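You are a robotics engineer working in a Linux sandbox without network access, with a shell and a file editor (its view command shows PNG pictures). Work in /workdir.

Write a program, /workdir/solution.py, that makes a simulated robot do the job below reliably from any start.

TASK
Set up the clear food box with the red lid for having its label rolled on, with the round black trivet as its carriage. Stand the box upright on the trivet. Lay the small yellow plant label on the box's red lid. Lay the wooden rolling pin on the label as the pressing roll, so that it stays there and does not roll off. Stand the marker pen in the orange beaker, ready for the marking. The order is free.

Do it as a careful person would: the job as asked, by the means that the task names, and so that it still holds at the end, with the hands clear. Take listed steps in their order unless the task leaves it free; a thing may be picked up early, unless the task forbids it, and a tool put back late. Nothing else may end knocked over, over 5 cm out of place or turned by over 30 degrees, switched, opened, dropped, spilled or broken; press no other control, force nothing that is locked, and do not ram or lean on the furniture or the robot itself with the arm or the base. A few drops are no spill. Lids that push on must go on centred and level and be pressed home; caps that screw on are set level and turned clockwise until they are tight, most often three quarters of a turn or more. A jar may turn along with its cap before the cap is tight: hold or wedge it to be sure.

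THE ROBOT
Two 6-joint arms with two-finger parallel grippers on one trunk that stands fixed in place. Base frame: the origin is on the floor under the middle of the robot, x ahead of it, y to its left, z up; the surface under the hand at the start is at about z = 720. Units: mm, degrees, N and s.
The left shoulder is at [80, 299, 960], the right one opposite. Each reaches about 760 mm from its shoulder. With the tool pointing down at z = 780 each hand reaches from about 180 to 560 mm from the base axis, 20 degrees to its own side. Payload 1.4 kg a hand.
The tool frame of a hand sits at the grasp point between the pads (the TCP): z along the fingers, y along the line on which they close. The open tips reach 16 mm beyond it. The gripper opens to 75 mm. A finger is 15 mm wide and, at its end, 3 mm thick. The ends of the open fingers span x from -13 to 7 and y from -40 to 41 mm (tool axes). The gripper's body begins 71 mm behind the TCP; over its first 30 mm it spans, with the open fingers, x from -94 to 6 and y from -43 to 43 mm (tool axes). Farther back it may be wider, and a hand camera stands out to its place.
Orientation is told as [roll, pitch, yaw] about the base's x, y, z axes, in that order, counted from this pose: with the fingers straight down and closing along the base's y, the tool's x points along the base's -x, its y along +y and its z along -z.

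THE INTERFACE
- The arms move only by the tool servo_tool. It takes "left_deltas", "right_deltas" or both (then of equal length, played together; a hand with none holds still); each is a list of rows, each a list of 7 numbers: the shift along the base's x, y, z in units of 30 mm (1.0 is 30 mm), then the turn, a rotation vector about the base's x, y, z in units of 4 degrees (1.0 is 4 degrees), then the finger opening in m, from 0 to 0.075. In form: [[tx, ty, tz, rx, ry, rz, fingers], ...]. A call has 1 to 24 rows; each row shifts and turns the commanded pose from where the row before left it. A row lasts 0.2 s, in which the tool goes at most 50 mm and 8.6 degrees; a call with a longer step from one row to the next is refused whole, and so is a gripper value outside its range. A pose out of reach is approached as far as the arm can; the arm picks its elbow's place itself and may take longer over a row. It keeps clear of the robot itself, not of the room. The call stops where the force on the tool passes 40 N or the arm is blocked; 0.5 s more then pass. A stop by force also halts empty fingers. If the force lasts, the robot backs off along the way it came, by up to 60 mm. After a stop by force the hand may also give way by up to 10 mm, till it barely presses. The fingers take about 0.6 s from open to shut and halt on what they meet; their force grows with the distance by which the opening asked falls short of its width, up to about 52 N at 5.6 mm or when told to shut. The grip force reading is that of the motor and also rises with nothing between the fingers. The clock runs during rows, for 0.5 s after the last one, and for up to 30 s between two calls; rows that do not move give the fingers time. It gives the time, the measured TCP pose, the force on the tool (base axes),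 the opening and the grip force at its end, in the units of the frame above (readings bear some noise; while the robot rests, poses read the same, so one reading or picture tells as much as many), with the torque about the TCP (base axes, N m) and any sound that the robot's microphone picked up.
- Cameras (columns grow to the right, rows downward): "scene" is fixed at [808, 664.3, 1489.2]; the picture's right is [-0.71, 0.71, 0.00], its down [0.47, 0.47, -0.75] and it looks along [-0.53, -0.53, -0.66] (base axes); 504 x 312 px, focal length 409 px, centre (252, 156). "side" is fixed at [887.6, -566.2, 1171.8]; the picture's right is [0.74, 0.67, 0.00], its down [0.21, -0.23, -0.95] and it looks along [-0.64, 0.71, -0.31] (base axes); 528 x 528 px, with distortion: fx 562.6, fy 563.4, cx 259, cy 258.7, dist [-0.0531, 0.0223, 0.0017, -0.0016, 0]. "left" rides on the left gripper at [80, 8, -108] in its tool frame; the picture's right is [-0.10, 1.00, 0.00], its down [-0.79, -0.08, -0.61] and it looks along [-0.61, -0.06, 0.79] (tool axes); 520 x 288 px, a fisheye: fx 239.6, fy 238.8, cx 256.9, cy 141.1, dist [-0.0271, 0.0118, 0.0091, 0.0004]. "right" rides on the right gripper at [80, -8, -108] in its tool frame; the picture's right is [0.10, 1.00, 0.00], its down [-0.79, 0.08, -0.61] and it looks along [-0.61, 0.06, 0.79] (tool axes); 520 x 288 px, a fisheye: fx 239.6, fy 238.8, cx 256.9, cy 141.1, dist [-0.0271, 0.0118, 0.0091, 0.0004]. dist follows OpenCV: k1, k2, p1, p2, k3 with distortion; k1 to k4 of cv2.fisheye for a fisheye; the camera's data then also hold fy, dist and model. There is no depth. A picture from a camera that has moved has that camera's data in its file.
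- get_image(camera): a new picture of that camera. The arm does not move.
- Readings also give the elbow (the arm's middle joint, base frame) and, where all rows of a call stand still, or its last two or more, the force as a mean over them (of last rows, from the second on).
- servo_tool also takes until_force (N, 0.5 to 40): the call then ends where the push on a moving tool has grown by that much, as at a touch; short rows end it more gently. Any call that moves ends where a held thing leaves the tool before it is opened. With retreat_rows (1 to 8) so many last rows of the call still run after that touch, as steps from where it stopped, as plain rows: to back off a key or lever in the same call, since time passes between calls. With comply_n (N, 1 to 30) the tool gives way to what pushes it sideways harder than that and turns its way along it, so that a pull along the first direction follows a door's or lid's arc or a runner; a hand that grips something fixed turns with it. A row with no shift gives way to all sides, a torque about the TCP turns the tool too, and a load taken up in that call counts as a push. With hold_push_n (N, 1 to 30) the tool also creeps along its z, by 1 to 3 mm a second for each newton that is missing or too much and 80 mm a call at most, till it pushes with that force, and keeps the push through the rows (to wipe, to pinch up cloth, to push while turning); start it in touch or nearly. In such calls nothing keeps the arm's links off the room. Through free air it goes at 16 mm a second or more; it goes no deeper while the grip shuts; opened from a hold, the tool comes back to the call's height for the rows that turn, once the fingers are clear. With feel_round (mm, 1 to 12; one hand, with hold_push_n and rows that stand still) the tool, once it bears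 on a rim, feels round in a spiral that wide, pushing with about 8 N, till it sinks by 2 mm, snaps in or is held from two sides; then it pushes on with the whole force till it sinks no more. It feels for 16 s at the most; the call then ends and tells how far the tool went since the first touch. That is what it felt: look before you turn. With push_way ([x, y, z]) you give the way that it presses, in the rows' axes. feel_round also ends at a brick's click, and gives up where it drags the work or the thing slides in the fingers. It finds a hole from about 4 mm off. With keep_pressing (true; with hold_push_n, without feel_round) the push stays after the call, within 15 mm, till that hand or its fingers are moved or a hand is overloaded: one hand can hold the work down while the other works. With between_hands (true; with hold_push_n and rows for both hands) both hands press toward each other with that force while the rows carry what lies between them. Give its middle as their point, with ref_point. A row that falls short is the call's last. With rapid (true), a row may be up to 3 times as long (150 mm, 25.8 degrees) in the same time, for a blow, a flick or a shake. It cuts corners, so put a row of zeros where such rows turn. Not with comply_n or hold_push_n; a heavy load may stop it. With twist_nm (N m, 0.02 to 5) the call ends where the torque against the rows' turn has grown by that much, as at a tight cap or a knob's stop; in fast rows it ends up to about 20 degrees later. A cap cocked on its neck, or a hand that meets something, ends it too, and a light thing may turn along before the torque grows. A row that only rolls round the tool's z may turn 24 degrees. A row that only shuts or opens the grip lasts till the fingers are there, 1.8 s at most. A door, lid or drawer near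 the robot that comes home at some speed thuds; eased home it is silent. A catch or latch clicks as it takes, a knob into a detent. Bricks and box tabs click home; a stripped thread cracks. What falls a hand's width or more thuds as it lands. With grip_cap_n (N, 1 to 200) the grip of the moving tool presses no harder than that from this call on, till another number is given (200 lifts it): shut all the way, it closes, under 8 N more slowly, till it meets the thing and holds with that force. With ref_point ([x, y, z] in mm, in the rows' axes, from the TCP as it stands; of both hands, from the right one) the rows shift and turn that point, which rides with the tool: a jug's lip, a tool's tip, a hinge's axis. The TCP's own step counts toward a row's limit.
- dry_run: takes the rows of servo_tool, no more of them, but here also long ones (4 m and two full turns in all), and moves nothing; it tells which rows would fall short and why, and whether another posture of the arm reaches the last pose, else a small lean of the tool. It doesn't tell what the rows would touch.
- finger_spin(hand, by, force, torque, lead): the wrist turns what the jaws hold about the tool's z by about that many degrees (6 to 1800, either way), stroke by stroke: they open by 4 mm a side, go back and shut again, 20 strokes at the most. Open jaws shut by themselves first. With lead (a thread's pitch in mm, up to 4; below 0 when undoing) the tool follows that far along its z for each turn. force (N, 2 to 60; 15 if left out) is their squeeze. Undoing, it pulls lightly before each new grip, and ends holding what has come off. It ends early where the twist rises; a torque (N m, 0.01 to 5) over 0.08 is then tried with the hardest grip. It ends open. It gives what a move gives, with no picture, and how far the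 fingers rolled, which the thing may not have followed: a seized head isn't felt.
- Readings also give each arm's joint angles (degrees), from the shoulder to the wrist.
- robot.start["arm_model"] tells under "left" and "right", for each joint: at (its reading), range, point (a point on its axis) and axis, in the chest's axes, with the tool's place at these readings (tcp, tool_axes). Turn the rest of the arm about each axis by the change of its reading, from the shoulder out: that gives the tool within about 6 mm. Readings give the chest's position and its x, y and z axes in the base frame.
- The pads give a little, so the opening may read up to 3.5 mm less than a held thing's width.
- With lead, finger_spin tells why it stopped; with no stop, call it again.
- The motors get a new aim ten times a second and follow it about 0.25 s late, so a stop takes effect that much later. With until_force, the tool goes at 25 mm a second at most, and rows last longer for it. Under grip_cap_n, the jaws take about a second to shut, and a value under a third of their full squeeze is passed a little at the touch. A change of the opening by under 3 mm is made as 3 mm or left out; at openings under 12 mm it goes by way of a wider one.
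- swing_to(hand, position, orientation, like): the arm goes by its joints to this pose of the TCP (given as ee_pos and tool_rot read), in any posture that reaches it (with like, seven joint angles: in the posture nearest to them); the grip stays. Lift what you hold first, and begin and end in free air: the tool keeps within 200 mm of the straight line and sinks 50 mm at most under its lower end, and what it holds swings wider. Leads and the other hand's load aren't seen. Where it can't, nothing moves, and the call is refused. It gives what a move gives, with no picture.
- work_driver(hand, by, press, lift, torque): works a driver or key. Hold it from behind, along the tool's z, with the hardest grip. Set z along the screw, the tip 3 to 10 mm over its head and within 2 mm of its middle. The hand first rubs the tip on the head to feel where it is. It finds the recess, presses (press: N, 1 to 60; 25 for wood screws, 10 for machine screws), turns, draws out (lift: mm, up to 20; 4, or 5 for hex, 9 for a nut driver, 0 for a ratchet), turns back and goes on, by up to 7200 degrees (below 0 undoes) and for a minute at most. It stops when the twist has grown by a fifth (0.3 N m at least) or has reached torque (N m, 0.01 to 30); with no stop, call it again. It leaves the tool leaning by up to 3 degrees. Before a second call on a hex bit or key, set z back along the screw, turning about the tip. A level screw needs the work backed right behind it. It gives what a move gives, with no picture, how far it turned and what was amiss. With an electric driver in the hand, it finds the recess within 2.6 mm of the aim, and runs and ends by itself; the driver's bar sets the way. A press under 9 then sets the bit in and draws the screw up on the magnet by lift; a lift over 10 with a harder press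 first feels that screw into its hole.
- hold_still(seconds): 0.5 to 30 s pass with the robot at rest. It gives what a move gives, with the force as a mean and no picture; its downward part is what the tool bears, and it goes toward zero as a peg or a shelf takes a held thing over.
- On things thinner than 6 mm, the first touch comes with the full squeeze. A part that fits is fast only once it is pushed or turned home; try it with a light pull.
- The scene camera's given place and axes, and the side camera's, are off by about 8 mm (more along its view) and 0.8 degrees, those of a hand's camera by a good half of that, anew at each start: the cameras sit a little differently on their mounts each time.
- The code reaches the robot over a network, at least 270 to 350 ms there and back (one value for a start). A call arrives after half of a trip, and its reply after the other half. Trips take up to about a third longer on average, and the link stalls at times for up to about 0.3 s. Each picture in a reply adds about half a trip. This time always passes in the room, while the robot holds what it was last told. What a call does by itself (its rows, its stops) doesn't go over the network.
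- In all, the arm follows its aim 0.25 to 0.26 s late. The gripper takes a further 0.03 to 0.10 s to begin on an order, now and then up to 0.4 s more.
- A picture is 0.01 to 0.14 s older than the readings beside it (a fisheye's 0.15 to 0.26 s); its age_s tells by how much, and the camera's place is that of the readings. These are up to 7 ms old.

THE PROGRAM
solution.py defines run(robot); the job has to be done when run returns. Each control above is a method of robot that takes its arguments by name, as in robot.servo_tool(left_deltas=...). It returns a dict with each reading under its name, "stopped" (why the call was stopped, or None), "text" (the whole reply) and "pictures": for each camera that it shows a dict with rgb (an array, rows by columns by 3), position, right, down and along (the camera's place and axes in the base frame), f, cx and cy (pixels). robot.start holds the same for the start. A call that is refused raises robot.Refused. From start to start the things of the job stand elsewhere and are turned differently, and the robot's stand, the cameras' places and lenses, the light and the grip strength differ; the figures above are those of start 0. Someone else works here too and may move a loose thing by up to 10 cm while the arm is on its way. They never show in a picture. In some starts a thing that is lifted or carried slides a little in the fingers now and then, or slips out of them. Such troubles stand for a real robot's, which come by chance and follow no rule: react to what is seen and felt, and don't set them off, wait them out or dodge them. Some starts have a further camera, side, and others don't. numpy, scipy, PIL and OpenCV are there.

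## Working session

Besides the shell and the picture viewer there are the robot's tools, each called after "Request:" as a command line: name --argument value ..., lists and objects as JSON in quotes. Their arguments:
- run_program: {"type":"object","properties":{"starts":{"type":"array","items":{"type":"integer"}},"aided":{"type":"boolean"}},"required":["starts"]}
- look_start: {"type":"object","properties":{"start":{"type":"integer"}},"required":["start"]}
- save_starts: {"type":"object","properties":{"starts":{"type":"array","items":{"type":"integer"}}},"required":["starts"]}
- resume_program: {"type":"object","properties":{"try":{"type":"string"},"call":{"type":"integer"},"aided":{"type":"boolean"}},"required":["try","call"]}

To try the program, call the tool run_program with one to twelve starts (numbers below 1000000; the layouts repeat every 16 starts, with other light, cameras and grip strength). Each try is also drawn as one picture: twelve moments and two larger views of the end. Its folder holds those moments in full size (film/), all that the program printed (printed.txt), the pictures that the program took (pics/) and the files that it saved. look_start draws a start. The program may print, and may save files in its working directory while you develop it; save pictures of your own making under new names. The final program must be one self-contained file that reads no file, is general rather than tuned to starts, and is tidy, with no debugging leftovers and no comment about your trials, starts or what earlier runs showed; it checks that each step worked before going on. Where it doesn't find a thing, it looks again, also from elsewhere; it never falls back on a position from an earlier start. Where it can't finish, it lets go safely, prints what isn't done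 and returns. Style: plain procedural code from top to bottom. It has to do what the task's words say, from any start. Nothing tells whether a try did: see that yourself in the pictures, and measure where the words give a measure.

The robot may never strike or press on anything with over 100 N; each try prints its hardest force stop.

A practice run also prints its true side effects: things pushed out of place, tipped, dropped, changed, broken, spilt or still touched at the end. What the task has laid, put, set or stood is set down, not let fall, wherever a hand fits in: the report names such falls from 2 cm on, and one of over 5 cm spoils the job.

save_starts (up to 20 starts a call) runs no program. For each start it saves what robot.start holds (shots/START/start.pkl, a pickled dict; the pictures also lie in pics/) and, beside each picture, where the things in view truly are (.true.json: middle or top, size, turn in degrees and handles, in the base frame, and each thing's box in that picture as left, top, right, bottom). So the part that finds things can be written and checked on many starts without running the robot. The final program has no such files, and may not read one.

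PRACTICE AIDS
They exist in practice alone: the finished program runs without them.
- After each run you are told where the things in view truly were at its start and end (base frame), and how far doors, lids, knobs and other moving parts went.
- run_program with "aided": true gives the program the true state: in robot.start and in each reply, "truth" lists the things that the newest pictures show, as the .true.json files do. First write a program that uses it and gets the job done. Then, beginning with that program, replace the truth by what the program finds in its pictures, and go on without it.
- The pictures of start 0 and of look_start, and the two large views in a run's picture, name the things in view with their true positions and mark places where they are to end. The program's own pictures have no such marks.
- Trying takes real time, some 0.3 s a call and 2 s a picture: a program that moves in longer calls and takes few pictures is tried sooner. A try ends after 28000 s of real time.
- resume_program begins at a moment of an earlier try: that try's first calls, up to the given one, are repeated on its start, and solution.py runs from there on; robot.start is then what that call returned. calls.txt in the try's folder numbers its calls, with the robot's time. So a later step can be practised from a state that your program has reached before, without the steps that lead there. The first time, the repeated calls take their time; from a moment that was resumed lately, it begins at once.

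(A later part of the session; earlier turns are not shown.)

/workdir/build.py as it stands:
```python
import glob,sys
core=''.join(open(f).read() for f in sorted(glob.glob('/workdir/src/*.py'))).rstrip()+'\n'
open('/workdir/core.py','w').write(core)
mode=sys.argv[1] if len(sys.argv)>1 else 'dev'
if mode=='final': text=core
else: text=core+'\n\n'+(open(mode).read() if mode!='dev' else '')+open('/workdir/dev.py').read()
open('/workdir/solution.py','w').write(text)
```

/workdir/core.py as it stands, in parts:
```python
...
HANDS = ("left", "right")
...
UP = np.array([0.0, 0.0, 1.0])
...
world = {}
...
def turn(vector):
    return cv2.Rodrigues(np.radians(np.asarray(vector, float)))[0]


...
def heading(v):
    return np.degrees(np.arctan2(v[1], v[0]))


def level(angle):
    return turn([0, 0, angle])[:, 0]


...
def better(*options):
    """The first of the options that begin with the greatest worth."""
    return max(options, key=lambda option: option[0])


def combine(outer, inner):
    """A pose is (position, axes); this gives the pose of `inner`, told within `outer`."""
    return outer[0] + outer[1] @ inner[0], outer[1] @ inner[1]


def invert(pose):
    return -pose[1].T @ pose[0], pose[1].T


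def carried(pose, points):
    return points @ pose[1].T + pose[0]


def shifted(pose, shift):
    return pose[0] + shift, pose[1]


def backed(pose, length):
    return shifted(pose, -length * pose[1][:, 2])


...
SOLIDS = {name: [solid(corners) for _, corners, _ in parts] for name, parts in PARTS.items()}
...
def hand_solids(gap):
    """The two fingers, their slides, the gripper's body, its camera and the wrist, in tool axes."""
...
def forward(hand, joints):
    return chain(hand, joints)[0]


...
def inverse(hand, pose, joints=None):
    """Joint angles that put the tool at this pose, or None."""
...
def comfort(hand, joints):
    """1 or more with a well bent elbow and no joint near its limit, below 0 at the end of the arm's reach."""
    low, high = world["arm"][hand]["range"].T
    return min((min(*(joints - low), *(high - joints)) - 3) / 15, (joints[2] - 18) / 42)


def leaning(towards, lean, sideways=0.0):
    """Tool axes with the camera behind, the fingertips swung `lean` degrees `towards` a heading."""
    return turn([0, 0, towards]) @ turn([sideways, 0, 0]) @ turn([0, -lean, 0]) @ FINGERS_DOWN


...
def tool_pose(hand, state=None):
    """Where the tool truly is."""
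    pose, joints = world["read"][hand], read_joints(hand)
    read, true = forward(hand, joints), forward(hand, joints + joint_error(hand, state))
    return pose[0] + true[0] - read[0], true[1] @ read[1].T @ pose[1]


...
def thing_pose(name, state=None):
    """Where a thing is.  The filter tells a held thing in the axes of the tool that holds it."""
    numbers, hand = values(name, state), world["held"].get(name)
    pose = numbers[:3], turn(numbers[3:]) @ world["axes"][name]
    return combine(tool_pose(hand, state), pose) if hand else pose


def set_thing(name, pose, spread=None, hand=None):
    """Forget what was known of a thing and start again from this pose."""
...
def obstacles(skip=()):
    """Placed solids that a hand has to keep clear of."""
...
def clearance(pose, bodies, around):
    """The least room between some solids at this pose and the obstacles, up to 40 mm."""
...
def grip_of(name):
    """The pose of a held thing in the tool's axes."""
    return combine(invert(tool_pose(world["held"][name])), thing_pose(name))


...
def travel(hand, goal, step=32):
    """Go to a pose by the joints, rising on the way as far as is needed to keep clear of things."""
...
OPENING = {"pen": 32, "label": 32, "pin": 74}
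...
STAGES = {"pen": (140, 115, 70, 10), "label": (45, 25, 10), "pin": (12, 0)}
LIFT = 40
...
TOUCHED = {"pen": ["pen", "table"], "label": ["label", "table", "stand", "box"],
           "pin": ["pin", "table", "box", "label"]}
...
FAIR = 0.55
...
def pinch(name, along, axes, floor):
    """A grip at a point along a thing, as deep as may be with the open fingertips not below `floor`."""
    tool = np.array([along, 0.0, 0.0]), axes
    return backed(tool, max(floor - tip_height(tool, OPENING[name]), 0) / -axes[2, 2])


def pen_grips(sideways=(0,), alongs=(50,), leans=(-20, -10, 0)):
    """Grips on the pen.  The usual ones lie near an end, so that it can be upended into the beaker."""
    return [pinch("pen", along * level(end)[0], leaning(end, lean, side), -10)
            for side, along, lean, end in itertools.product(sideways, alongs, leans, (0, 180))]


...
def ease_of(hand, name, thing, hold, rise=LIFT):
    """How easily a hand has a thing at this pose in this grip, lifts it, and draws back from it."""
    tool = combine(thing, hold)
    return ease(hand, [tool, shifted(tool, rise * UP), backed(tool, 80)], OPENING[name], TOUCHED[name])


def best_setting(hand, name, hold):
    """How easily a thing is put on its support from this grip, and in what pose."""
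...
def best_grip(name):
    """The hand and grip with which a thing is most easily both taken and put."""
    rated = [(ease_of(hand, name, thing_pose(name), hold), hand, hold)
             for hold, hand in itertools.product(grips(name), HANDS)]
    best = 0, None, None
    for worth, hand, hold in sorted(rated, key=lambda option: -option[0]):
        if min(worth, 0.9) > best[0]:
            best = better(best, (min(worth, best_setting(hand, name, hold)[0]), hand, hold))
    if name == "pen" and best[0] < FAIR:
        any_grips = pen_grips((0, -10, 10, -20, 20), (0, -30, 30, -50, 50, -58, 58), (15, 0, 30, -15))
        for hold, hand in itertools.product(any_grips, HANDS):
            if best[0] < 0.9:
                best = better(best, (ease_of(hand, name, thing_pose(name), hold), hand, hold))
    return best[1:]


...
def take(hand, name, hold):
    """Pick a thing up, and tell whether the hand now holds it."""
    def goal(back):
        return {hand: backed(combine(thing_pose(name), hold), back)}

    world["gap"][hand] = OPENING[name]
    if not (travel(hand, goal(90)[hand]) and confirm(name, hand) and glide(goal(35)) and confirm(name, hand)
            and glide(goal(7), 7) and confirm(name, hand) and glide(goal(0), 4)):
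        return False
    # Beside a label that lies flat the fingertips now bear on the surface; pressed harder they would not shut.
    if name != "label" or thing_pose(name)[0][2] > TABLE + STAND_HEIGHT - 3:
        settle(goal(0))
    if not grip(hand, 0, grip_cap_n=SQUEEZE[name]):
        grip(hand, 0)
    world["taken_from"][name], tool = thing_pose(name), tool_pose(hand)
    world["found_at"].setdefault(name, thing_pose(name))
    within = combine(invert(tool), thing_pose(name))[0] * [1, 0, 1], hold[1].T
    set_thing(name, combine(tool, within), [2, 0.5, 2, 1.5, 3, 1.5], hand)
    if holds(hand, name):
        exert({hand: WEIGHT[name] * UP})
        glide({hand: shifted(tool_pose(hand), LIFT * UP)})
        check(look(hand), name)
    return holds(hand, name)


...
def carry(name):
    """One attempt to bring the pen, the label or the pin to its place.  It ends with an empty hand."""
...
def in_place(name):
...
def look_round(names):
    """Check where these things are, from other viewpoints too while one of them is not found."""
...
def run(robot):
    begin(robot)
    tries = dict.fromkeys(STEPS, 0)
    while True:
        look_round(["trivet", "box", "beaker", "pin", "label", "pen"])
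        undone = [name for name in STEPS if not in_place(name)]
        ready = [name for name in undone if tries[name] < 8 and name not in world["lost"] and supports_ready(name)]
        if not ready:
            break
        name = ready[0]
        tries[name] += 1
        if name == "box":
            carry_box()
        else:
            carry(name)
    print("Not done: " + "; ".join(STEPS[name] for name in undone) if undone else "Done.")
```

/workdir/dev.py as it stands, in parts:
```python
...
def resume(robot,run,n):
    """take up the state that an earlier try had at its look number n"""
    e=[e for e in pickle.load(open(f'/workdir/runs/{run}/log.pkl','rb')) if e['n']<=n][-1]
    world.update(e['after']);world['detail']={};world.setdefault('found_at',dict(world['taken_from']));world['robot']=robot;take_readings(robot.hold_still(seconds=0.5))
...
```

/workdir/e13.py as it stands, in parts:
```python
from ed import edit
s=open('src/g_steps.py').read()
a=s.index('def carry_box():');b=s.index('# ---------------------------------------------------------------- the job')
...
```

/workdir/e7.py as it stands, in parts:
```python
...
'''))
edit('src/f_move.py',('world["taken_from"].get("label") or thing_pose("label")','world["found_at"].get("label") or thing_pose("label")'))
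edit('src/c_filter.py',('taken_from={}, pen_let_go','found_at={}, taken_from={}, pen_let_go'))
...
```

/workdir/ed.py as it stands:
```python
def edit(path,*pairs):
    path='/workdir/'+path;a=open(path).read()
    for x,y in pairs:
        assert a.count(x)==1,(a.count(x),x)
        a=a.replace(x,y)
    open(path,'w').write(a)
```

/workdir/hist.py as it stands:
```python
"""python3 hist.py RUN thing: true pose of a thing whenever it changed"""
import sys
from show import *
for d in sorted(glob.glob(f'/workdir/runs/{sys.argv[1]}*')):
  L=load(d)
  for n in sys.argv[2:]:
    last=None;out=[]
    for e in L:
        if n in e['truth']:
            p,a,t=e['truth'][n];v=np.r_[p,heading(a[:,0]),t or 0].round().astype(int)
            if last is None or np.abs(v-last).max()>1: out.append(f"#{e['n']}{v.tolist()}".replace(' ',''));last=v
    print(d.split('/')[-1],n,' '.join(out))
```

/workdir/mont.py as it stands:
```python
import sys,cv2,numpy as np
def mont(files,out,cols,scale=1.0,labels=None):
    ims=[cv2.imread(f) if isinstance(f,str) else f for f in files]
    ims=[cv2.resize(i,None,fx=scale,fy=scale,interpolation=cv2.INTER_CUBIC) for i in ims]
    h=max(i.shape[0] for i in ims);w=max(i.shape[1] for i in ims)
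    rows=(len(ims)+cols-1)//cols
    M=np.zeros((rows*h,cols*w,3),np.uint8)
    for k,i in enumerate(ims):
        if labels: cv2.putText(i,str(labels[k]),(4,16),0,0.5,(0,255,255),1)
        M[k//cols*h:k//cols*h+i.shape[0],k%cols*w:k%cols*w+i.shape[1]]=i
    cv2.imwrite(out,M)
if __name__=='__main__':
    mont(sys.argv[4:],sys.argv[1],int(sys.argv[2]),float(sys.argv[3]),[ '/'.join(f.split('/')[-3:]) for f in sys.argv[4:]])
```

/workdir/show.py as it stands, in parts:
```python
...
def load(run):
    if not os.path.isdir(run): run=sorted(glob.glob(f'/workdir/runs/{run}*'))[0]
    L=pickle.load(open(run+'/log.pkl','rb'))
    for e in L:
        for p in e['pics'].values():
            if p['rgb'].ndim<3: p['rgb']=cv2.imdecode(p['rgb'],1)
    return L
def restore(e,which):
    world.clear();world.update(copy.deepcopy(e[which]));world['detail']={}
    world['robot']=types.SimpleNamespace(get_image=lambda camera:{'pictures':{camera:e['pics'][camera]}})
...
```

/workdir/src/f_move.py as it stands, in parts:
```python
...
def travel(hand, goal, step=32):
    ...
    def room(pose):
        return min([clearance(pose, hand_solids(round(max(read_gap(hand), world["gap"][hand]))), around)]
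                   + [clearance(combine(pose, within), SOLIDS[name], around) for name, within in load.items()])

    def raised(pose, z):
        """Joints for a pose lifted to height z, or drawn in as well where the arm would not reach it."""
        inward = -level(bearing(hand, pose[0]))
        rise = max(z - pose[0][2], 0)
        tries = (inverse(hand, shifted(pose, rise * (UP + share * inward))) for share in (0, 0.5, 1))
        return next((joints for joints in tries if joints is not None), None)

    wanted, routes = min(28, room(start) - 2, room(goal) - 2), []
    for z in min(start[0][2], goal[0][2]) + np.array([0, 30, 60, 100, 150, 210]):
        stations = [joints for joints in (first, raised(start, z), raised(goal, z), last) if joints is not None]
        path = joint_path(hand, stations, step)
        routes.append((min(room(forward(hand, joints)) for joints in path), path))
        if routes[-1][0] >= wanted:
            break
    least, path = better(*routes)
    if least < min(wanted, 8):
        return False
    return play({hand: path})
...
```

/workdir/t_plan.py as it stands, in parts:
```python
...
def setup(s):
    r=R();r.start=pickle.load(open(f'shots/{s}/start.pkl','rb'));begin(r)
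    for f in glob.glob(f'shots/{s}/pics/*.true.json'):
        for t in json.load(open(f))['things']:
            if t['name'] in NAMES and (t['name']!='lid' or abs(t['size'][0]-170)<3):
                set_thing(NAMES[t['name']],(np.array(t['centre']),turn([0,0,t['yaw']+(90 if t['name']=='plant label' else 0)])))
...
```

View /workdir/v/show.png

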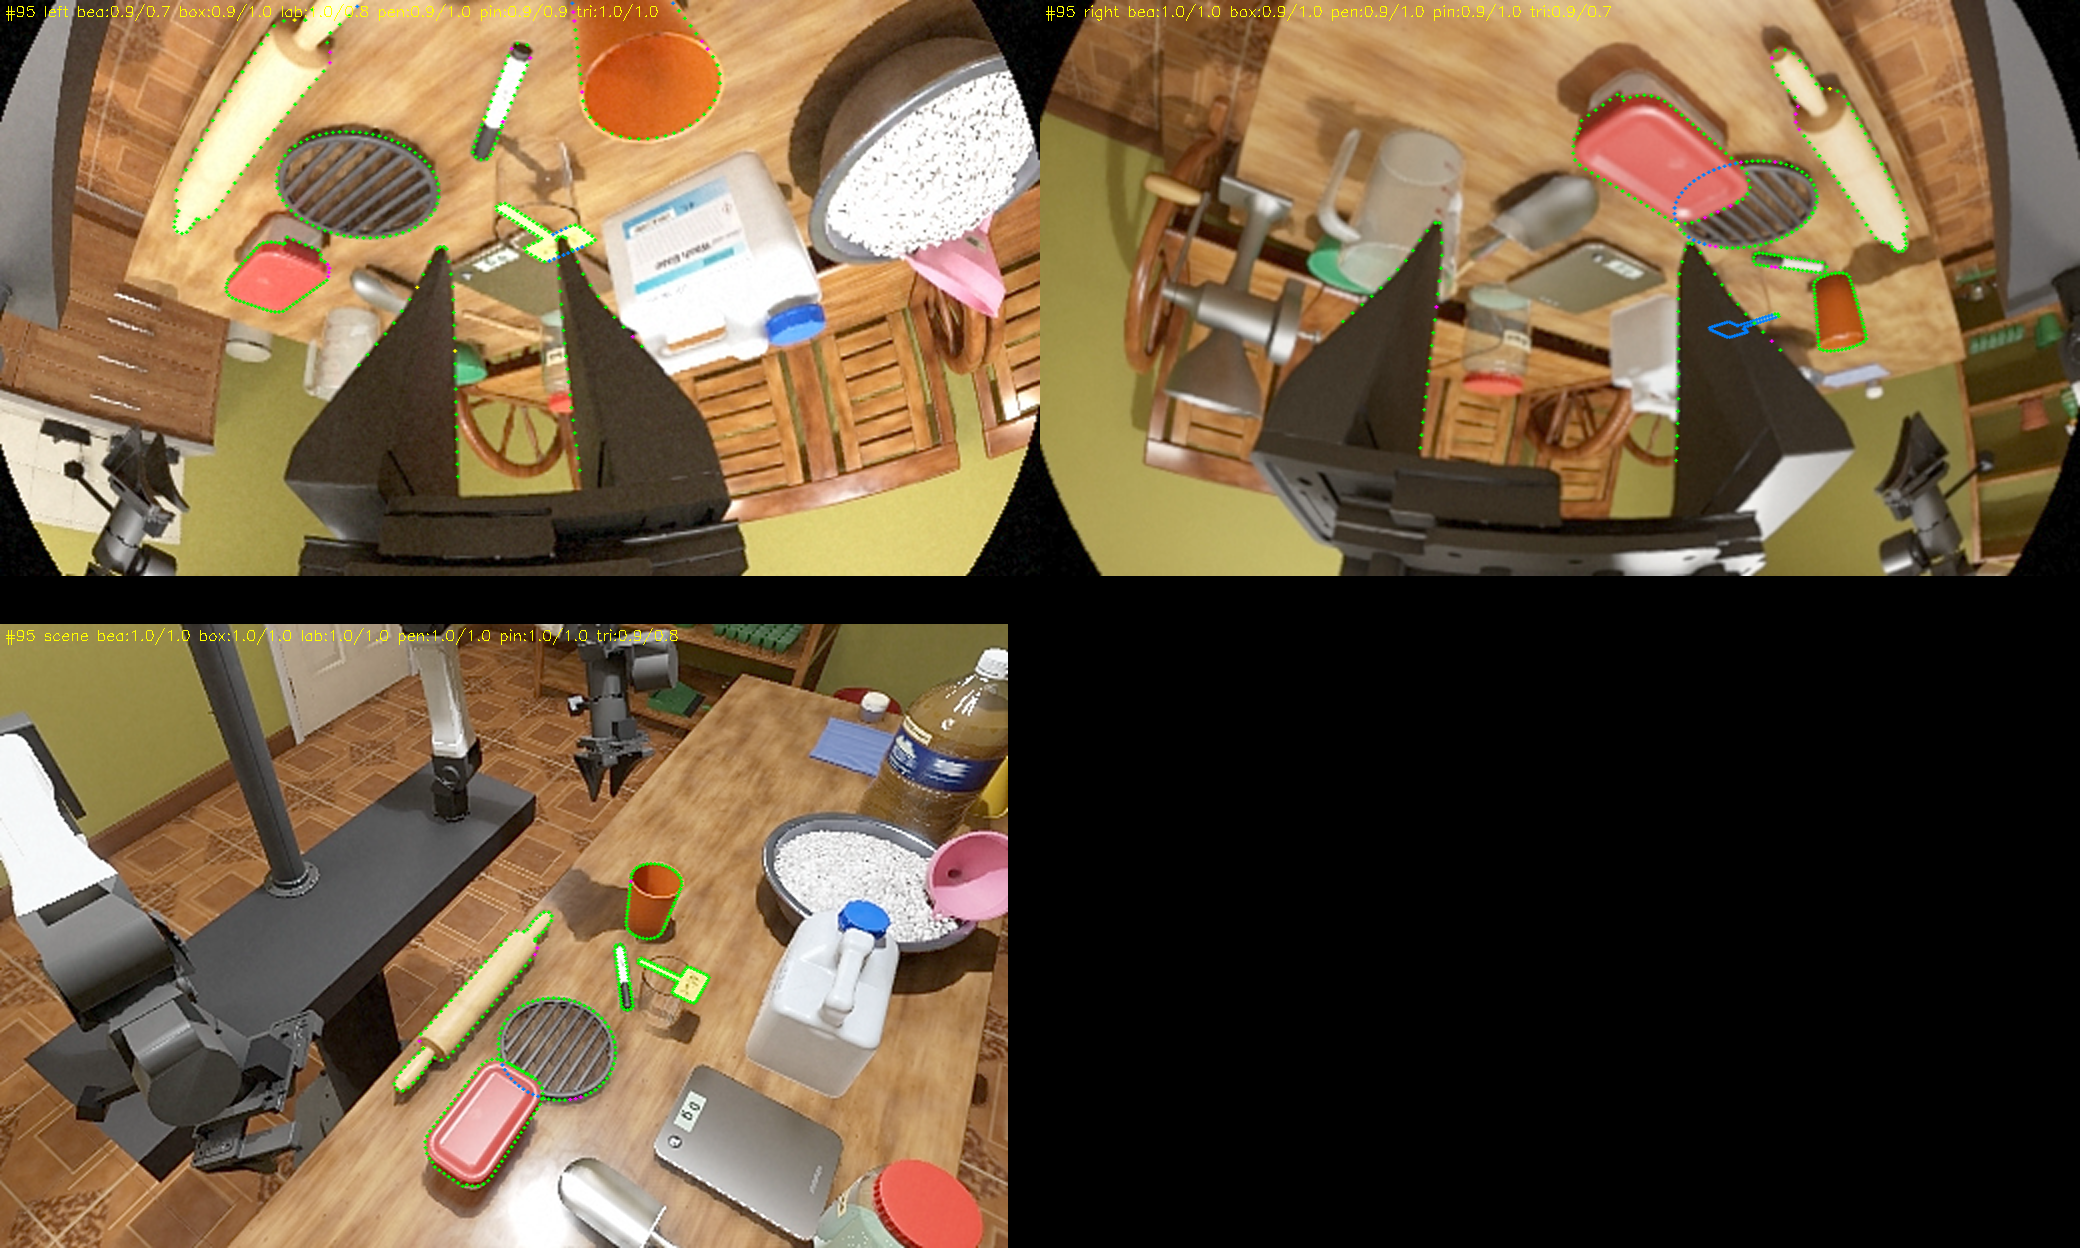

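```bash
cd /workdir && sed -n 10,54p runs/040_start92/dev.txt | cut -c1-190; cat > t_hem.py <<'E'
from show import *
L=load('040_start92');e=[x for x in L if x['n']==99][0];restore(e,'after')
for n in world['axes']: print(n,thing_pose(n)[0],round(heading(thing_pose(n)[1][:,0])))
res=[]
def parts(hand,hold):
    tool=combine(thing_pose('pen'),hold);poses=[tool,shifted(tool,LIFT*UP),backed(tool,80)]
    bodies=hand_solids(32);ar=obstacles();un=obstacles(TOUCHED['pen'])
    js=[inverse(hand,p) for p in poses]
    if any(j is None for j in js): return None
    return min(comfort(hand,j) for j in js),[min(clearance(p,[b],un if k<2 else ar) for p in poses) for k,b in enumerate(bodies)]
for side,along,lean,end in itertools.product((0,-10,10,-20,20,-30,30,-40,40),(0,-30,30,-50,50,-58,58),(0,-15,15,30,-30,45),(0,180)):
    hold=pinch("pen", along * level(end)[0], leaning(end, lean, side), -10)
    for h in HANDS:
        w=ease_of(h,'pen',thing_pose('pen'),hold)
        res.append((w,h,side,along,lean,end,hold))
res.sort(key=lambda r:-r[0])
for r in res[:25]: print(round(r[0],2),r[1:6],parts(r[1],r[6]) and (round(parts(r[1],r[6])[0],2),np.array(parts(r[1],r[6])[1])),r[6][0])
E
python3 t_hem.py
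```

```text
  >> best_grip ['pen'] 2s left
#9 t=27 travel<take<g<carry  11 l [345.9 260.2 824.6] F[-0.6  0.9  2.1] gap 31.9 g0  
#15 look 2s box:0.95[0,4,1] trivet:0.84[0,1,-1] beaker:0.86[-1,3,-1] label:0.98[0,2,0] pen:0.90[-2,4,0] pin:0.75[0,3,0]
#16 t=34 glide<take<g<carry  9 l [361.4 264.1 772.6] F[-2.1 -0.7  1.4] gap 31.9 g0  
#22 look 1s box:0.94[0,4,1] trivet:0.84[0,1,0] beaker:0.80[-1,3,-1] label:0.99[0,2,0] pen:0.89[-2,4,0] pin:0.77[0,4,0]
#23 t=40 glide<take<g<carry  7 l [366.9 270.4 745.7] F[-0.8 -0.8  2.1] gap 31.9 g0  
#29 look 2s box:0.93[0,4,1] trivet:0.82[1,1,0] beaker:0.83[-1,3,-1] label:0.99[0,2,0] pen:0.81[-2,4,0] pin:0.78[0,4,0]
#30 t=45 glide<take<g<carry  3 l [371.2 270.4 740.9] F[-2.3  0.   1.9] gap 31.9 g0  
#31 t=47 glide<settle<take<g  3 l [370.9 270.5 740.6] F[-3.7  1.5  1.5] gap 31.9 g0  
#32 t=48 glide<settle<take<g  3 l [368.2 270.5 740.3] F[ 2.2 -0.6 -1.5] gap 31.9 g0  
#33 t=51 grip<take<g<carry {'grip_cap_n': 30} 6 l [365.3 270.2 740.4] F[ 0.8 -0.3 -0.7] gap 15.7 g27  
#34 t=53 exert<take<g<carry  8 l [365.3 270.2 740.5] F[ 0.2 -0.3 -0.2] gap 15.7 g27  
#35 t=55 glide<take<g<carry  7 l [365.4 270.2 780.8] F[-0.2 -0.2 -3.3] gap 15.7 g27  
#41 look 2s box:0.92[1,4,1] trivet:0.87[1,1,0] beaker:0.75[-1,2,-1] label:1.00[0,2,0] pen*:0.78[-3,4,0] pin:0.78[0,4,0]
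  >> take ['left', 'pen'] 6s True
  >> best_setting ['left', 'pen'] 0s -0.4739696016049906
  >> better_rest ['left'] 5s [380.9 261.9 729.3]
#42 t=69 travel<put<g<carry  18 l [353.2 304.6 783.2] F[ 1.9 -0.8 -1.8] gap 15.7 g27  
#48 look 2s box:0.94[0,4,1] trivet:0.84[0,0,0] beaker:0.79[-2,2,-1] label:1.00[0,1,0] pen*:0.82[-1,5,0] pin:0.77[0,3,0]
#49 t=75 glide<put<g<carry  5 l [351.3 307.4 761.7] F[-0.7 -1.7  1.6] gap 15.7 g27  
#55 look 2s box:0.94[0,3,1] trivet:0.86[0,0,0] beaker:0.77[-2,2,-1] label:0.99[-1,1,0] pen*:0.85[0,5,0] pin:0.78[0,3,0]
#56 t=81 glide<put<g<carry  3 l [352.5 307.7 753.3] F[-0.8 -0.2  1.9] gap 15.7 g26  
#62 look 2s box:0.95[0,3,1] trivet:0.87[0,0,0] beaker:0.79[-3,2,-1] label:1.00[-1,1,0] pen*:0.90[-1,4,0] pin:0.76[0,3,0]
#63 t=88 glide<put<g<carry  5 l [353.  307.3 743.7] F[ 1.3 -0.6 -0.1] gap 15.7 g26  
  >> put ['left', 'pen'] 6s True
#64 t=90 grip<draw_back<draw_back<carry  6 l [353.  307.2 743.5] F[ 0.6 -0.2  1.3] gap 20.8 g0  
#65 t=92 grip<draw_back<draw_back<carry  6 l [352.9 307.1 743.3] F[-1.4 -0.6  1.7] gap 31.6 g0  
#66 t=95 glide<draw_back<draw_back<carry  13 l [341.5 313.8 803.1] F[ 0.  -1.7 -2.6] gap 31.6 g0  
  >> carry ['pen'] 19s None
#67 t=98 travel<park<look_round  12 l [343.4 337.7 993.6] F[ 1.5 -0.2 -1.2] gap 31.6 g0  
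#73 look 2s box:0.93[0,3,1] trivet:0.91[0,1,0] beaker:0.88[-2,2,-1] label:0.99[-1,2,0] pen:0.85[-1,5,0] pin:0.87[0,3,0]
  >> best_grip ['pen'] 2s left
#74 t=108 travel<take<g<carry  15 l [404.6 191.3 829.7] F[-4.3  1.8  0.8] gap 31.6 g0  
#80 look 1s box:0.92[1,3,1] trivet:0.81[0,0,0] beaker:0.82[-2,2,-1] label:0.98[0,1,0] pen:0.72[-1,3,0] pin:0.79[1,2,0]
#81 t=115 glide<take<g<carry  10 l [401.6 203.4 773. ] F[0.1 0.4 0.9] gap 31.6 g0  
#87 look 2s box:0.93[1,2,1] trivet:0.86[1,-1,0] beaker:0.82[-1,1,-1] label:0.97[0,1,0] pen:0.07[-91,35,0] pin:0.78[1,1,0]
     check pen 3s CHANGED [380.6 260.8 729.4] -> [471.5 228.5 728.7] [-1,2,0]
  >> take ['left', 'pen'] 6s False
#88 t=125 glide<draw_back<draw_back<carry  13 l [400.5 188.2 830. ] F[-0.1 -0.1 -1.2] gap 31.6 g0  
  >> carry ['pen'] 7s None
#89 t=129 travel<park<look_round  15 l [341.8 336.5 993.3] F[ 2.3 -0.9  0.9] gap 31.6 g0  
#95 look 2s box:0.94[1,2,1] trivet:0.90[0,0,0] beaker:0.88[-1,1,-1] label:1.00[0,1,0] pen:0.86[0,3,0] pin:0.87[1,2,0]
  >> best_grip ['pen'] 3s None
  >> carry ['pen'] 3s None
#99 look 1s box:0.95[1,2,1] trivet:0.91[0,0,0] beaker:0.88[-1,2,-1] label:1.00[0,1,0] pen:0.87[0,3,0] pin:0.86[1,2,0]
trivet [450.4  42.1 728.5] 3
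box [ 441.1 -135.7  779.9] 91
beaker [449.  367.7 777.3] 2
pin [300.9  53.9 748.3] 90
label [550.2 203.3 812.7] 0
pen [472.1 229.4 728.7] -57
1 ('left', 40, -50, 15, 0) (np.float64(1.34), array([23.7, 40. , 31.2, 40. , 24.8, 32.8])) [-55.3 -12.6  15. ]
1 ('left', 40, -58, 15, 0) (np.float64(1.23), array([16. , 40. , 31.2, 34.5, 28.8, 28.5])) [-63.3 -12.6  15. ]
0.99 ('left', 40, 0, 15, 0) (np.float64(2.06), array([13.9, 31.4, 23.7, 36.9, 30. , 40. ])) [ -5.3 -12.6  15. ]
0.84 ('right', -40, 0, 15, 180) (np.float64(0.85), array([38.3, 18.7, 19.2, 29.3, 40. , 40. ])) [  5.3 -12.6  15. ]
0.69 ('left', 40, -58, 0, 0) (np.float64(2.54), array([28.3, 40. , 16.5, 29.9, 36.4, 40. ])) [-58.  -12.1  14.5]
0.68 ('right', -40, 58, 30, 180) (np.float64(0.8), array([39.5, 20.8, 25.8, 39.9, 16.3, 40. ])) [-46.9 -12.4  14.7]
0.64 ('right', -40, 30, 15, 180) (np.float64(0.64), array([40. , 22. , 31.2, 37.9, 40. , 40. ])) [-24.7 -12.6  15. ]
0.61 ('right', -40, 30, 30, 180) (np.float64(0.96), array([40. , 25.6, 23. , 28. , 14.9, 40. ])) [-18.9 -12.4  14.7]
0.6 ('right', -40, 50, 30, 180) (np.float64(0.85), array([40. , 40. , 25.8, 39.9, 14.9, 40. ])) [-38.9 -12.4  14.7]
0.6 ('left', 40, -30, 15, 0) (np.float64(1.62), array([32.9, 40. , 31.2, 40. , 14.8, 40. ])) [-35.3 -12.6  15. ]
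0.59 ('left', 40, -50, 0, 0) (np.float64(2.6), array([23.5, 39.8, 14.6, 28.6, 36.4, 40. ])) [-50.  -12.1  14.5]
0.5 ('left', 40, 30, 30, 0) (np.float64(1.36), array([ 7. , 23. , 25.8, 39.9, 20.7, 40. ])) [ 18.9 -12.4  14.7]
0.44 ('left', 40, -30, 30, 0) (np.float64(0.61), array([26.3, 39.5, 25.9, 33.5, 20.7, 11.9])) [-41.1 -12.4  14.7]
0.44 ('left', 40, -30, 0, 0) (np.float64(2.48), array([15.6, 27.5, 11.9, 27.9, 38.6, 40. ])) [-30.  -12.1  14.5]
0.43 ('right', -40, 50, 15, 180) (np.float64(0.43), array([33.5, 18.3, 22.1, 34. , 40. , 40. ])) [-44.7 -12.6  15. ]
0.4 ('left', 30, -58, 15, 0) (np.float64(1.83), array([12.1, 40. , 13.7, 25.9, 11.2, 40. ])) [-62.3  -8.1  14. ]
0.39 ('left', 30, 0, 15, 0) (np.float64(2.53), array([ 5.5, 33.5, 12.9, 28.9, 18.7, 40. ])) [-4.3 -8.1 14. ]
0.38 ('right', 40, -30, 0, 0) (np.float64(0.38), array([15.6, 27.5, 11.9, 27.9, 38.6, 40. ])) [-30.  -12.1  14.5]
0.32 ('left', 40, 30, 15, 0) (np.float64(2.52), array([ 4.5, 16.5, 13.3, 28.9, 40. , 40. ])) [ 24.7 -12.6  15. ]
0.31 ('right', -40, 58, 15, 180) (np.float64(0.31), array([32.1, 12.4, 17.7, 33.7, 40. , 40. ])) [-52.7 -12.6  15. ]
0.29 ('right', -40, 0, 30, 180) (np.float64(1.08), array([22.4,  9.6,  9.2, 24.6, 14.9, 40. ])) [ 11.1 -12.4  14.7]
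0.27 ('left', 40, -58, -15, 0) (np.float64(2.17), array([ 8.4, 35.5,  8.9, 14.9, 40. , 34. ])) [-52.6 -13.   15.4]
0.27 ('right', 40, -58, -15, 0) (np.float64(0.65), array([ 8.4, 35.5,  8.9, 14.9, 40. , 34. ])) [-52.6 -13.   15.4]
0.27 ('right', 40, -50, 0, 0) (np.float64(0.27), array([23.5, 39.8, 14.6, 28.6, 36.4, 40. ])) [-50.  -12.1  14.5]
0.24 ('left', 40, 50, 30, 0) (np.float64(1.63), array([ 3.4, 14.9, 17. , 33. , 30.7, 40. ])) [ 38.9 -12.4  14.7]
```

```bash
cd /workdir && cat > t_hem2.py <<'E'
import os
os.environ['OMP_NUM_THREADS']='1';os.environ['OPENBLAS_NUM_THREADS']='1'
from t_plan import *
rng=np.random.default_rng(int(sys.argv[1]));name='pen'
def moved(s,name):
    while True:
        setup(s);p,a=thing_pose(name);q=(p+rng.uniform(60,100)*level(rng.uniform(0,360)),turn([0,0,rng.uniform(-30,30)])@a)
        bx=thing_pose('box')[0][0]
        far=carried(q,np.vstack([s_[0] for s_ in SOLIDS[name]]))
        if far[:,0].min()<bx-195: continue
        if clearance(q,SOLIDS[name],obstacles([name,'table']))>8: set_thing(name,q);return q
def best(holds,q):
    b=-9
    for hold in holds:
        for h in HANDS:
            b=max(b,ease_of(h,'pen',q,hold))
            if b>0.6: return b
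    return b
cur=pen_grips((0, -10, 10, -20, 20), (0, -30, 30, -50, 50, -58, 58), (15, 0, 30, -15))
out=[];bad=[]
for s in range(16):
    line=f'{s:2d}'
    for k in range(int(sys.argv[2])):
        q=moved(s,name);w=best(cur,q);out.append(w)
        if w<0.3: bad.append((s,q,w));line+=f' {w:5.2f}({q[0][0]:.0f},{q[0][1]:.0f},{heading(q[1][:,0]):.0f})'
    print(line,flush=True)
out=np.array(out);print(name,'share <0:',(out<0).mean(),'<0.3:',(out<0.3).mean(),'<0.55:',(out<.55).mean())
pickle.dump(bad,open(f'hem{sys.argv[1]}.pkl','wb'))
E
(python3 t_hem2.py 1 12 > h1.txt &  python3 t_hem2.py 2 12 > h2.txt; wait); cat h1.txt h2.txt; python3 hist.py 2>&1 | head -5; grep -h "CHANGED \[" runs/0[23]*/dev.txt runs/04*/dev.txt | awk '{print $2}' | sort | uniq -c; ls -d runs/0[23]*_start* runs/04*_start* | wc -l
```

```text
 0
 1
 2
 3
 4
 5
 6
 7
 8
 9
10
11
12  0.20(493,315,14)  0.11(503,291,7)
13
14
15
pen share <0: 0.0 <0.3: 0.010416666666666666 <0.55: 0.052083333333333336
 0
 1
 2
 3
 4
 5
 6
 7
 8
 9  0.26(505,324,87)
10
11
12 -0.05(412,321,-22)  0.22(504,301,14) -0.75(500,294,-13)
13
14
15
pen share <0: 0.010416666666666666 <0.3: 0.020833333333333332 <0.55: 0.052083333333333336
Traceback (most recent call last):
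  File "/workdir/hist.py", line 4, in <module>
    for d in sorted(glob.glob(f'/workdir/runs/{sys.argv[1]}*')):
                                               ~~~~~~~~^^^
IndexError: list index out of range
      9 box
     11 label
     22 pen
      4 pin
      3 trivet
93
```

```bash
cd /workdir && cat > t_hem.py <<'E'
from show import *
from t_plan import setup
L=load('040_start92');e=[x for x in L if x['n']==99][0]
cases=[None]+[b for f in ('hem1.pkl','hem2.pkl') for b in pickle.load(open(f,'rb'))]
for c in cases:
    if c is None: restore(e,'after')
    else: setup(c[0]);set_thing('pen',c[1])
    print('case',c and (c[0],c[1][0],round(c[2],2)))
    for op,sides,asks in ((32,(0,-10,10,-20,20),(0,)),(26,(0,-10,10,-20,20),(0,)),(26,(-28,28),(0,)),(32,(0,-10,10,-20,20),(-15,15)),(36,(0,-10,10,-20,20),(-25,25)),(46,(0,-10,10,-20,20),(-40,40))):
        OPENING['pen']=op;res=[]
        for side,along,lean,end,ask in itertools.product(sides,(0,-30,30,-50,50,-58,58),(0,-15,15,30,45),(0,180),asks):
            hold=pinch("pen", along * level(end)[0], leaning(end+ask, lean, side), -10)
            for h in HANDS:
                res.append((ease_of(h,'pen',thing_pose('pen'),hold),h,side,along,lean,end,ask))
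        res.sort(key=lambda r:-r[0]);print('   ',op,[(round(float(r[0]),2),*r[1:]) for r in res[:2]],flush=True)
E
python3 t_hem.py
```

```text
case None
    32 [(-0.2, 'left', 20, -58, 0, 0, 0), (-0.24, 'left', 20, -50, 30, 0, 0)]
    26 [(-0.2, 'left', 20, -58, 0, 0, 0), (-0.25, 'left', 20, -50, 30, 0, 0)]
    26 [(0.28, 'left', 28, 0, 15, 0, 0), (0.17, 'left', 28, -58, 15, 0, 0)]
    32 [(0.65, 'left', 20, 0, 30, 0, 15), (0.38, 'left', 20, -50, 15, 0, 15)]
    36 [(0.94, 'left', 20, -58, -15, 0, -25), (0.76, 'left', 20, -50, -15, 0, -25)]
    46 [(0.66, 'left', 20, -58, -15, 0, -40), (0.65, 'left', 20, -50, -15, 0, -40)]
case (12, array([493.4, 315.4, 729. ]), np.float64(0.2))
    32 [(0.2, 'left', 20, 50, 15, 0, 0), (0.2, 'left', 20, 58, 30, 0, 0)]
    26 [(0.2, 'left', 20, 50, 15, 0, 0), (0.2, 'left', 20, 58, 15, 0, 0)]
    26 [(0.23, 'left', 28, -50, 30, 0, 0), (-0.07, 'left', 28, -58, 30, 0, 0)]
    32 [(0.29, 'left', 10, 58, 15, 0, 15), (0.26, 'left', 0, 50, 0, 0, 15)]
    36 [(0.3, 'left', 0, 50, 0, 0, 25), (0.17, 'left', 10, 50, 15, 0, 25)]
    46 [(0.35, 'left', 20, -50, 45, 0, 40), (0.29, 'left', -20, 58, -15, 180, 40)]
case (12, array([503.4, 291.3, 729. ]), np.float64(0.11))
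    32 [(0.11, 'left', 0, 58, 15, 0, 0), (0.08, 'left', 0, 50, 15, 0, 0)]
    26 [(0.27, 'left', 0, 58, 15, 0, 0), (0.25, 'left', 0, 50, 15, 0, 0)]
    26 [(-0.08, 'left', 28, -58, 30, 0, 0), (-0.46, 'left', 28, -50, 30, 0, 0)]
    32 [(0.47, 'left', -10, 50, 0, 0, 15), (0.33, 'left', -10, 58, 15, 0, 15)]
    36 [(0.71, 'left', -10, 50, 0, 0, 25), (0.56, 'left', -10, 58, 0, 0, 25)]
    46 [(0.61, 'left', -10, 58, 0, 0, 40), (0.33, 'left', -10, 50, 0, 0, 40)]
case (9, array([504.7, 323.9, 729. ]), np.float64(0.26))
    32 [(0.26, 'left', -20, -58, 15, 0, 0), (0.17, 'left', 10, -58, 0, 0, 0)]
    26 [(0.19, 'left', -20, -58, 15, 0, 0), (0.14, 'left', 10, -58, 0, 0, 0)]
    26 [(0.82, 'left', -28, -58, 15, 0, 0), (0.67, 'left', -28, -30, 30, 0, 0)]
    32 [(0.38, 'left', -20, -58, 15, 0, -15), (0.37, 'left', 0, -58, 0, 0, -15)]
    36 [(0.59, 'left', 0, -58, -15, 0, -25), (0.53, 'left', 0, -50, 0, 0, -25)]
    46 [(0.62, 'left', -20, -58, 30, 0, -40), (0.59, 'left', 0, -30, 0, 0, -40)]
case (12, array([411.6, 321.4, 729. ]), np.float64(-0.05))
    32 [(0.22, 'left', -20, -58, 45, 0, 0), (-0.05, 'left', 20, -50, 30, 0, 0)]
    26 [(0.16, 'left', -20, -58, 45, 0, 0), (0.07, 'left', -20, -50, 45, 0, 0)]
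    26 [(0.13, 'left', 28, -30, 30, 0, 0), (0.06, 'left', -28, -58, 45, 0, 0)]
    32 [(0.31, 'left', 20, -58, 30, 0, 15), (0.16, 'left', 20, -50, 30, 0, 15)]
    36 [(0.36, 'left', 0, 58, -15, 180, -25), (0.26, 'left', -10, 58, -15, 180, -25)]
    46 [(1.0, 'left', -20, 58, -15, 180, -40), (0.79, 'left', -20, 50, -15, 180, -40)]
case (12, array([503.8, 300.8, 729. ]), np.float64(0.22))
    32 [(0.22, 'left', 0, 50, 15, 0, 0), (0.22, 'left', 0, 30, 0, 0, 0)]
    26 [(0.26, 'left', 10, 58, 30, 0, 0), (0.26, 'left', 10, 50, 15, 0, 0)]
    26 [(-0.55, 'left', 28, -58, 30, 0, 0), (-0.57, 'left', 28, -50, 30, 0, 0)]
    32 [(0.71, 'left', 0, 58, 15, 0, 15), (0.53, 'left', 0, 50, 15, 0, 15)]
    36 [(0.76, 'left', 0, 58, 15, 0, 25), (0.67, 'left', -10, 58, 0, 0, 25)]
    46 [(0.4, 'left', -20, 58, -15, 180, 40), (0.34, 'left', 0, 50, 0, 0, 40)]
case (12, array([500.5, 293.7, 729. ]), np.float64(-0.75))
    32 [(-0.64, 'left', 20, 30, 45, 0, 0), (-0.75, 'left', 20, -30, 15, 0, 0)]
    26 [(-0.65, 'left', 20, 30, 45, 0, 0), (-0.67, 'left', 0, 0, 0, 0, 0)]
    26 [(-0.4, 'left', 28, -58, 45, 0, 0), (-0.45, 'left', 28, -58, 15, 0, 0)]
    32 [(0.03, 'left', 0, 0, 0, 0, 15), (-0.11, 'left', -10, 58, 15, 0, 15)]
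    36 [(0.15, 'left', -10, 30, 0, 0, 25), (-0.11, 'left', -10, 50, 0, 0, 25)]
    46 [(0.5, 'left', -20, 58, 0, 0, 40), (0.34, 'left', -20, 50, 0, 0, 40)]
```

```bash
cd /workdir && python3 - <<'E'
from ed import edit
edit('src/g_steps.py',
('''def pen_grips(sideways=(0,), alongs=(50,), leans=(-20, -10, 0)):
    """Grips on the pen.  The usual ones lie near an end, so that it can be upended into the beaker."""
    return [pinch("pen", along * level(end)[0], leaning(end, lean, side), -10)
            for side, along, lean, end in itertools.product(sideways, alongs, leans, (0, 180))]
''','''def pen_grips(sideways=(0,), alongs=(50,), leans=(-20, -10, 0), askews=(0,)):
    """Grips on the pen.  The usual ones lie near an end, so that it can be upended into the beaker."""
    return [pinch("pen", along * level(end)[0], leaning(end + askew, lean, side), -10)
            for side, along, lean, askew, end in itertools.product(sideways, alongs, leans, askews, (0, 180))]
'''),
('''    if name == "pen" and best[0] < FAIR:
        any_grips = pen_grips((0, -10, 10, -20, 20), (0, -30, 30, -50, 50, -58, 58), (15, 0, 30, -15))
        for hold, hand in itertools.product(any_grips, HANDS):
            if best[0] < 0.9:
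                best = better(best, (ease_of(hand, name, thing_pose(name), hold), hand, hold))
    return best[1:]
''','''    # A pen that lies awkwardly is taken in any grip, to be laid aside; one that is hemmed in even askew.
    for enough, askews in ((FAIR, (0,)), (0.3, (-20, 20))):
        if name == "pen" and best[0] < enough:
            any_grips = pen_grips((0, -10, 10, -20, 20), (0, -30, 30, -50, 50, -58, 58), (15, 0, 30, -15, 45), askews)
            for hold, hand in itertools.product(any_grips, HANDS):
                if best[0] < 0.9:
                    best = better(best, (ease_of(hand, name, thing_pose(name), hold), hand, hold))
    return best[1:]
'''),
('''    within = combine(invert(tool), thing_pose(name))[0] * [1, 0, 1], hold[1].T
''','''    # The jaws have centred the thing and turned it square to themselves.
    twist = turn(-np.degrees(np.arctan(hold[1][0, 1] / hold[1][1, 1])) * hold[1][2])
    within = twist @ combine(invert(tool), thing_pose(name))[0] * [1, 0, 1], twist @ hold[1].T
'''),
('''        name = ready[0]
''','''        name = min(ready, key=lambda step: tries[step] // 4)
'''))
E
python3 build.py dev && cat > t_sq.py <<'E'
from core import *
for end,ask,lean,side in ((0,20,15,10),(180,-20,30,-20),(180,0,15,10)):
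    A=leaning(end+ask,lean,side)
    twist = turn(-np.degrees(np.arctan(A[0, 1] / A[1, 1])) * A[2])
    print((twist@A.T).round(2)[:,0], (A.T).round(2)[:,0])
E
python3 t_sq.py
cat > t_route.py <<'E'
from show import *
import core
for run in sys.argv[1:]:
  for d in sorted(glob.glob(f'runs/{run}_start*')):
    L=pickle.load(open(d+'/log.pkl','rb'))
    es=[e for e in L if 'pin' in e['after']['held']]
    if not es: continue
    e=es[0];restore(e,'after');hand=world['held']['pin']
    w,setting=best_setting(hand,'pin',invert(grip_of('pin')))
    goal=combine(shifted(combine(thing_pose('box'),setting),STAGES['pin'][0]*UP),invert(grip_of('pin')))
    got={}
    def fake(paths,forces=None,**k): got['p']=paths[hand];return True
    core.play=fake
    ok=core.travel(hand,goal,22)
    within=grip_of('pin');around=obstacles()
    P=[forward(hand,j) for j in got['p']] if ok else []
    rp=[clearance(combine(p,within),SOLIDS['pin'],around) for p in P];rh=[clearance(p,hand_solids(56),around) for p in P]
    print(d,ok,'start z %.0f goal z %.0f'%(tool_pose(hand)[0][2],goal[0][2]),'top %.0f'%max(p[0][2] for p in P),'rows',len(P),'pin room start/min/goal %.0f %.0f %.0f'%(rp[0],min(rp),rp[-1]),'hand %.0f %.0f %.0f'%(rh[0],min(rh),rh[-1]))
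E
python3 t_route.py 039 040
```

```text
[-0.97 -0.    0.26] [-0.92 -0.34  0.19]
[ 0.87  0.   -0.5 ] [ 0.87 -0.32 -0.37]
[ 0.97 -0.   -0.26] [ 0.97 -0.   -0.26]
runs/039_start82 True start z 782 goal z 859 top 882 rows 22 pin room start/min/goal 36 24 24 hand 40 27 27
runs/039_start85 True start z 785 goal z 861 top 861 rows 18 pin room start/min/goal 36 22 24 hand 40 32 33
runs/039_start87 True start z 780 goal z 858 top 880 rows 25 pin room start/min/goal 34 24 24 hand 39 26 26
runs/039_start90 True start z 791 goal z 865 top 865 rows 18 pin room start/min/goal 38 23 24 hand 40 28 29
runs/039_start91 True start z 785 goal z 859 top 886 rows 23 pin room start/min/goal 39 25 25 hand 40 32 32
runs/039_start93 True start z 796 goal z 867 top 867 rows 22 pin room start/min/goal 40 23 24 hand 40 32 34
runs/039_start95 True start z 790 goal z 864 top 890 rows 24 pin room start/min/goal 36 24 24 hand 40 28 28
runs/039_start97 True start z 789 goal z 861 top 889 rows 24 pin room start/min/goal 40 25 25 hand 40 28 28
runs/040_start83 True start z 783 goal z 858 top 858 rows 19 pin room start/min/goal 37 23 24 hand 40 30 30
runs/040_start84 True start z 790 goal z 861 top 890 rows 22 pin room start/min/goal 40 25 25 hand 40 29 29
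runs/040_start86 True start z 788 goal z 859 top 888 rows 22 pin room start/min/goal 40 25 25 hand 40 28 28
runs/040_start88 True start z 784 goal z 860 top 884 rows 22 pin room start/min/goal 36 24 24 hand 40 28 28
runs/040_start89 True start z 786 goal z 861 top 886 rows 23 pin room start/min/goal 39 24 24 hand 40 29 29
runs/040_start92 True start z 790 goal z 861 top 890 rows 23 pin room start/min/goal 40 25 25 hand 40 29 29
runs/040_start94 True start z 784 goal z 858 top 858 rows 17 pin room start/min/goal 38 23 24 hand 38 25 26
runs/040_start96 True start z 789 goal z 860 top 860 rows 21 pin room start/min/goal 40 24 24 hand 40 28 28
```

```bash
cd /workdir && python3 - <<'E'
from ed import edit
edit('src/f_move.py',
('''    for z in min(start[0][2], goal[0][2]) + np.array([0, 30, 60, 100, 150, 210]):
''','''    low, high = sorted((start[0][2], goal[0][2]))
    for z in sorted([high] + [low + rise for rise in (0, 30, 60, 100, 150, 210)]):
'''))
E
python3 build.py dev && python3 t_route.py 039 040
cat > x_hem.py <<'E'
def run(robot):
    resume(robot,'040_start92',95)
    for k in range(4):
        look_round(["trivet", "box", "beaker", "pin", "label","pen"])
        if in_place('pen'): break
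        carry('pen')
    print(in_place('pen'))
E
cat build.py; python3 build.py x_hem.py
```

```text
runs/039_start82 True start z 782 goal z 859 top 859 rows 19 pin room start/min/goal 36 23 24 hand 40 26 27
runs/039_start85 True start z 785 goal z 861 top 861 rows 18 pin room start/min/goal 36 22 24 hand 40 32 33
runs/039_start87 True start z 780 goal z 858 top 858 rows 22 pin room start/min/goal 34 23 24 hand 39 26 26
runs/039_start90 True start z 791 goal z 865 top 865 rows 18 pin room start/min/goal 38 23 24 hand 40 28 29
runs/039_start91 True start z 785 goal z 859 top 859 rows 19 pin room start/min/goal 39 25 25 hand 40 32 32
runs/039_start93 True start z 796 goal z 867 top 867 rows 22 pin room start/min/goal 40 23 24 hand 40 32 34
runs/039_start95 True start z 790 goal z 864 top 864 rows 21 pin room start/min/goal 36 23 24 hand 40 28 28
runs/039_start97 True start z 789 goal z 861 top 861 rows 19 pin room start/min/goal 40 24 25 hand 40 27 28
runs/040_start83 True start z 783 goal z 858 top 858 rows 19 pin room start/min/goal 37 23 24 hand 40 30 30
runs/040_start84 True start z 790 goal z 861 top 890 rows 22 pin room start/min/goal 40 25 25 hand 40 29 29
runs/040_start86 True start z 788 goal z 859 top 888 rows 22 pin room start/min/goal 40 25 25 hand 40 28 28
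runs/040_start88 True start z 784 goal z 860 top 860 rows 19 pin room start/min/goal 36 23 24 hand 40 28 28
runs/040_start89 True start z 786 goal z 861 top 886 rows 23 pin room start/min/goal 39 24 24 hand 40 29 29
runs/040_start92 True start z 790 goal z 861 top 890 rows 23 pin room start/min/goal 40 25 25 hand 40 29 29
runs/040_start94 True start z 784 goal z 858 top 858 rows 17 pin room start/min/goal 38 23 24 hand 38 25 26
runs/040_start96 True start z 789 goal z 860 top 860 rows 21 pin room start/min/goal 40 24 24 hand 40 28 28
import glob,sys
core=''.join(open(f).read() for f in sorted(glob.glob('/workdir/src/*.py'))).rstrip()+'\n'
open('/workdir/core.py','w').write(core)
mode=sys.argv[1] if len(sys.argv)>1 else 'dev'
if mode=='final': text=core
else: text=core+'\n\n'+(open(mode).read() if mode!='dev' else '')+open('/workdir/dev.py').read()
open('/workdir/solution.py','w').write(text)
```

```bash
cd /workdir && python3 - <<'E'
from ed import edit
edit('src/f_move.py',
('''min(28, room(start) - 2, room(goal) - 2), []''','''min(28, 0.9 * min(room(start), room(goal)) - 2), []'''))
E
python3 build.py dev && python3 t_route.py 040; python3 build.py x_hem.py
```

```text
runs/040_start83 True start z 783 goal z 858 top 858 rows 19 pin room start/min/goal 37 23 24 hand 40 30 30
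runs/040_start84 True start z 790 goal z 861 top 861 rows 18 pin room start/min/goal 40 23 25 hand 40 28 29
runs/040_start86 True start z 788 goal z 859 top 859 rows 18 pin room start/min/goal 40 22 25 hand 40 27 28
runs/040_start88 True start z 784 goal z 860 top 860 rows 18 pin room start/min/goal 36 20 24 hand 40 26 28
runs/040_start89 True start z 786 goal z 861 top 861 rows 20 pin room start/min/goal 39 22 24 hand 40 28 29
runs/040_start92 True start z 790 goal z 861 top 861 rows 18 pin room start/min/goal 40 22 25 hand 40 28 29
runs/040_start94 True start z 784 goal z 858 top 858 rows 17 pin room start/min/goal 38 23 24 hand 38 25 26
runs/040_start96 True start z 789 goal z 860 top 860 rows 21 pin room start/min/goal 40 24 24 hand 40 28 28
```

Request:
resume_program --try "040_start92" --call 95 --aided true

```text
start 92: the program ran to its end; ended at 366 s after 151 calls; force stops 0; side effects: none; picture: runs/041_start92/film.png
truly, at the start (base frame, mm): food box middle [440.0, -138.0, 750.0], turned -90.0 degrees; trivet middle [450.0, 42.0, 729.0], turned -90.0 degrees; plant label middle [550.0, 202.0, 813.0], turned -90.0 degrees; lid middle [440.0, -138.0, 779.0], turned -90.0 degrees; rolling pin middle [300.0, 52.0, 748.0], turned -90.0 degrees; marker pen middle [423.0, 258.0, 729.0], turned -13.0 degrees; orange beaker middle [450.0, 366.0, 778.0], turned -131.0 degrees; measuring jug middle [650.0, -299.0, 792.0], turned -110.0 degrees; hand scoop middle [665.0, -133.0, 741.0], turned -4.0 degrees; tumbler middle [550.0, 202.0, 766.0], turned -90.0 degrees; kitchen scale tare button middle [664.0, -3.0, 739.0], slid to -0.0 (shut 0.0, open 2.0)
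truly, at the end (base frame, mm): food box middle [440.0, -138.0, 750.0], turned -90.0 degrees; trivet middle [450.0, 42.0, 729.0], turned -90.0 degrees; plant label middle [555.0, 205.0, 813.0], turned -92.0 degrees; lid middle [440.0, -138.0, 779.0], turned -90.0 degrees; rolling pin middle [300.0, 52.0, 748.0], turned -90.0 degrees; marker pen middle [461.0, 376.0, 790.0], turned 45.0 degrees; orange beaker middle [451.0, 367.0, 778.0], turned -131.0 degrees; tumbler middle [555.0, 206.0, 766.0], turned -92.0 degrees; measuring jug middle [650.0, -299.0, 792.0], turned -110.0 degrees; blue canister cap middle [759.0, 377.0, 907.0], turned -87.0 degrees
truly, parts that move: kitchen scale tare button slides from 0 (shut) to 2 (open) mm: -0 at the start, -0 to -0 on the way, -0 at the end
True
```

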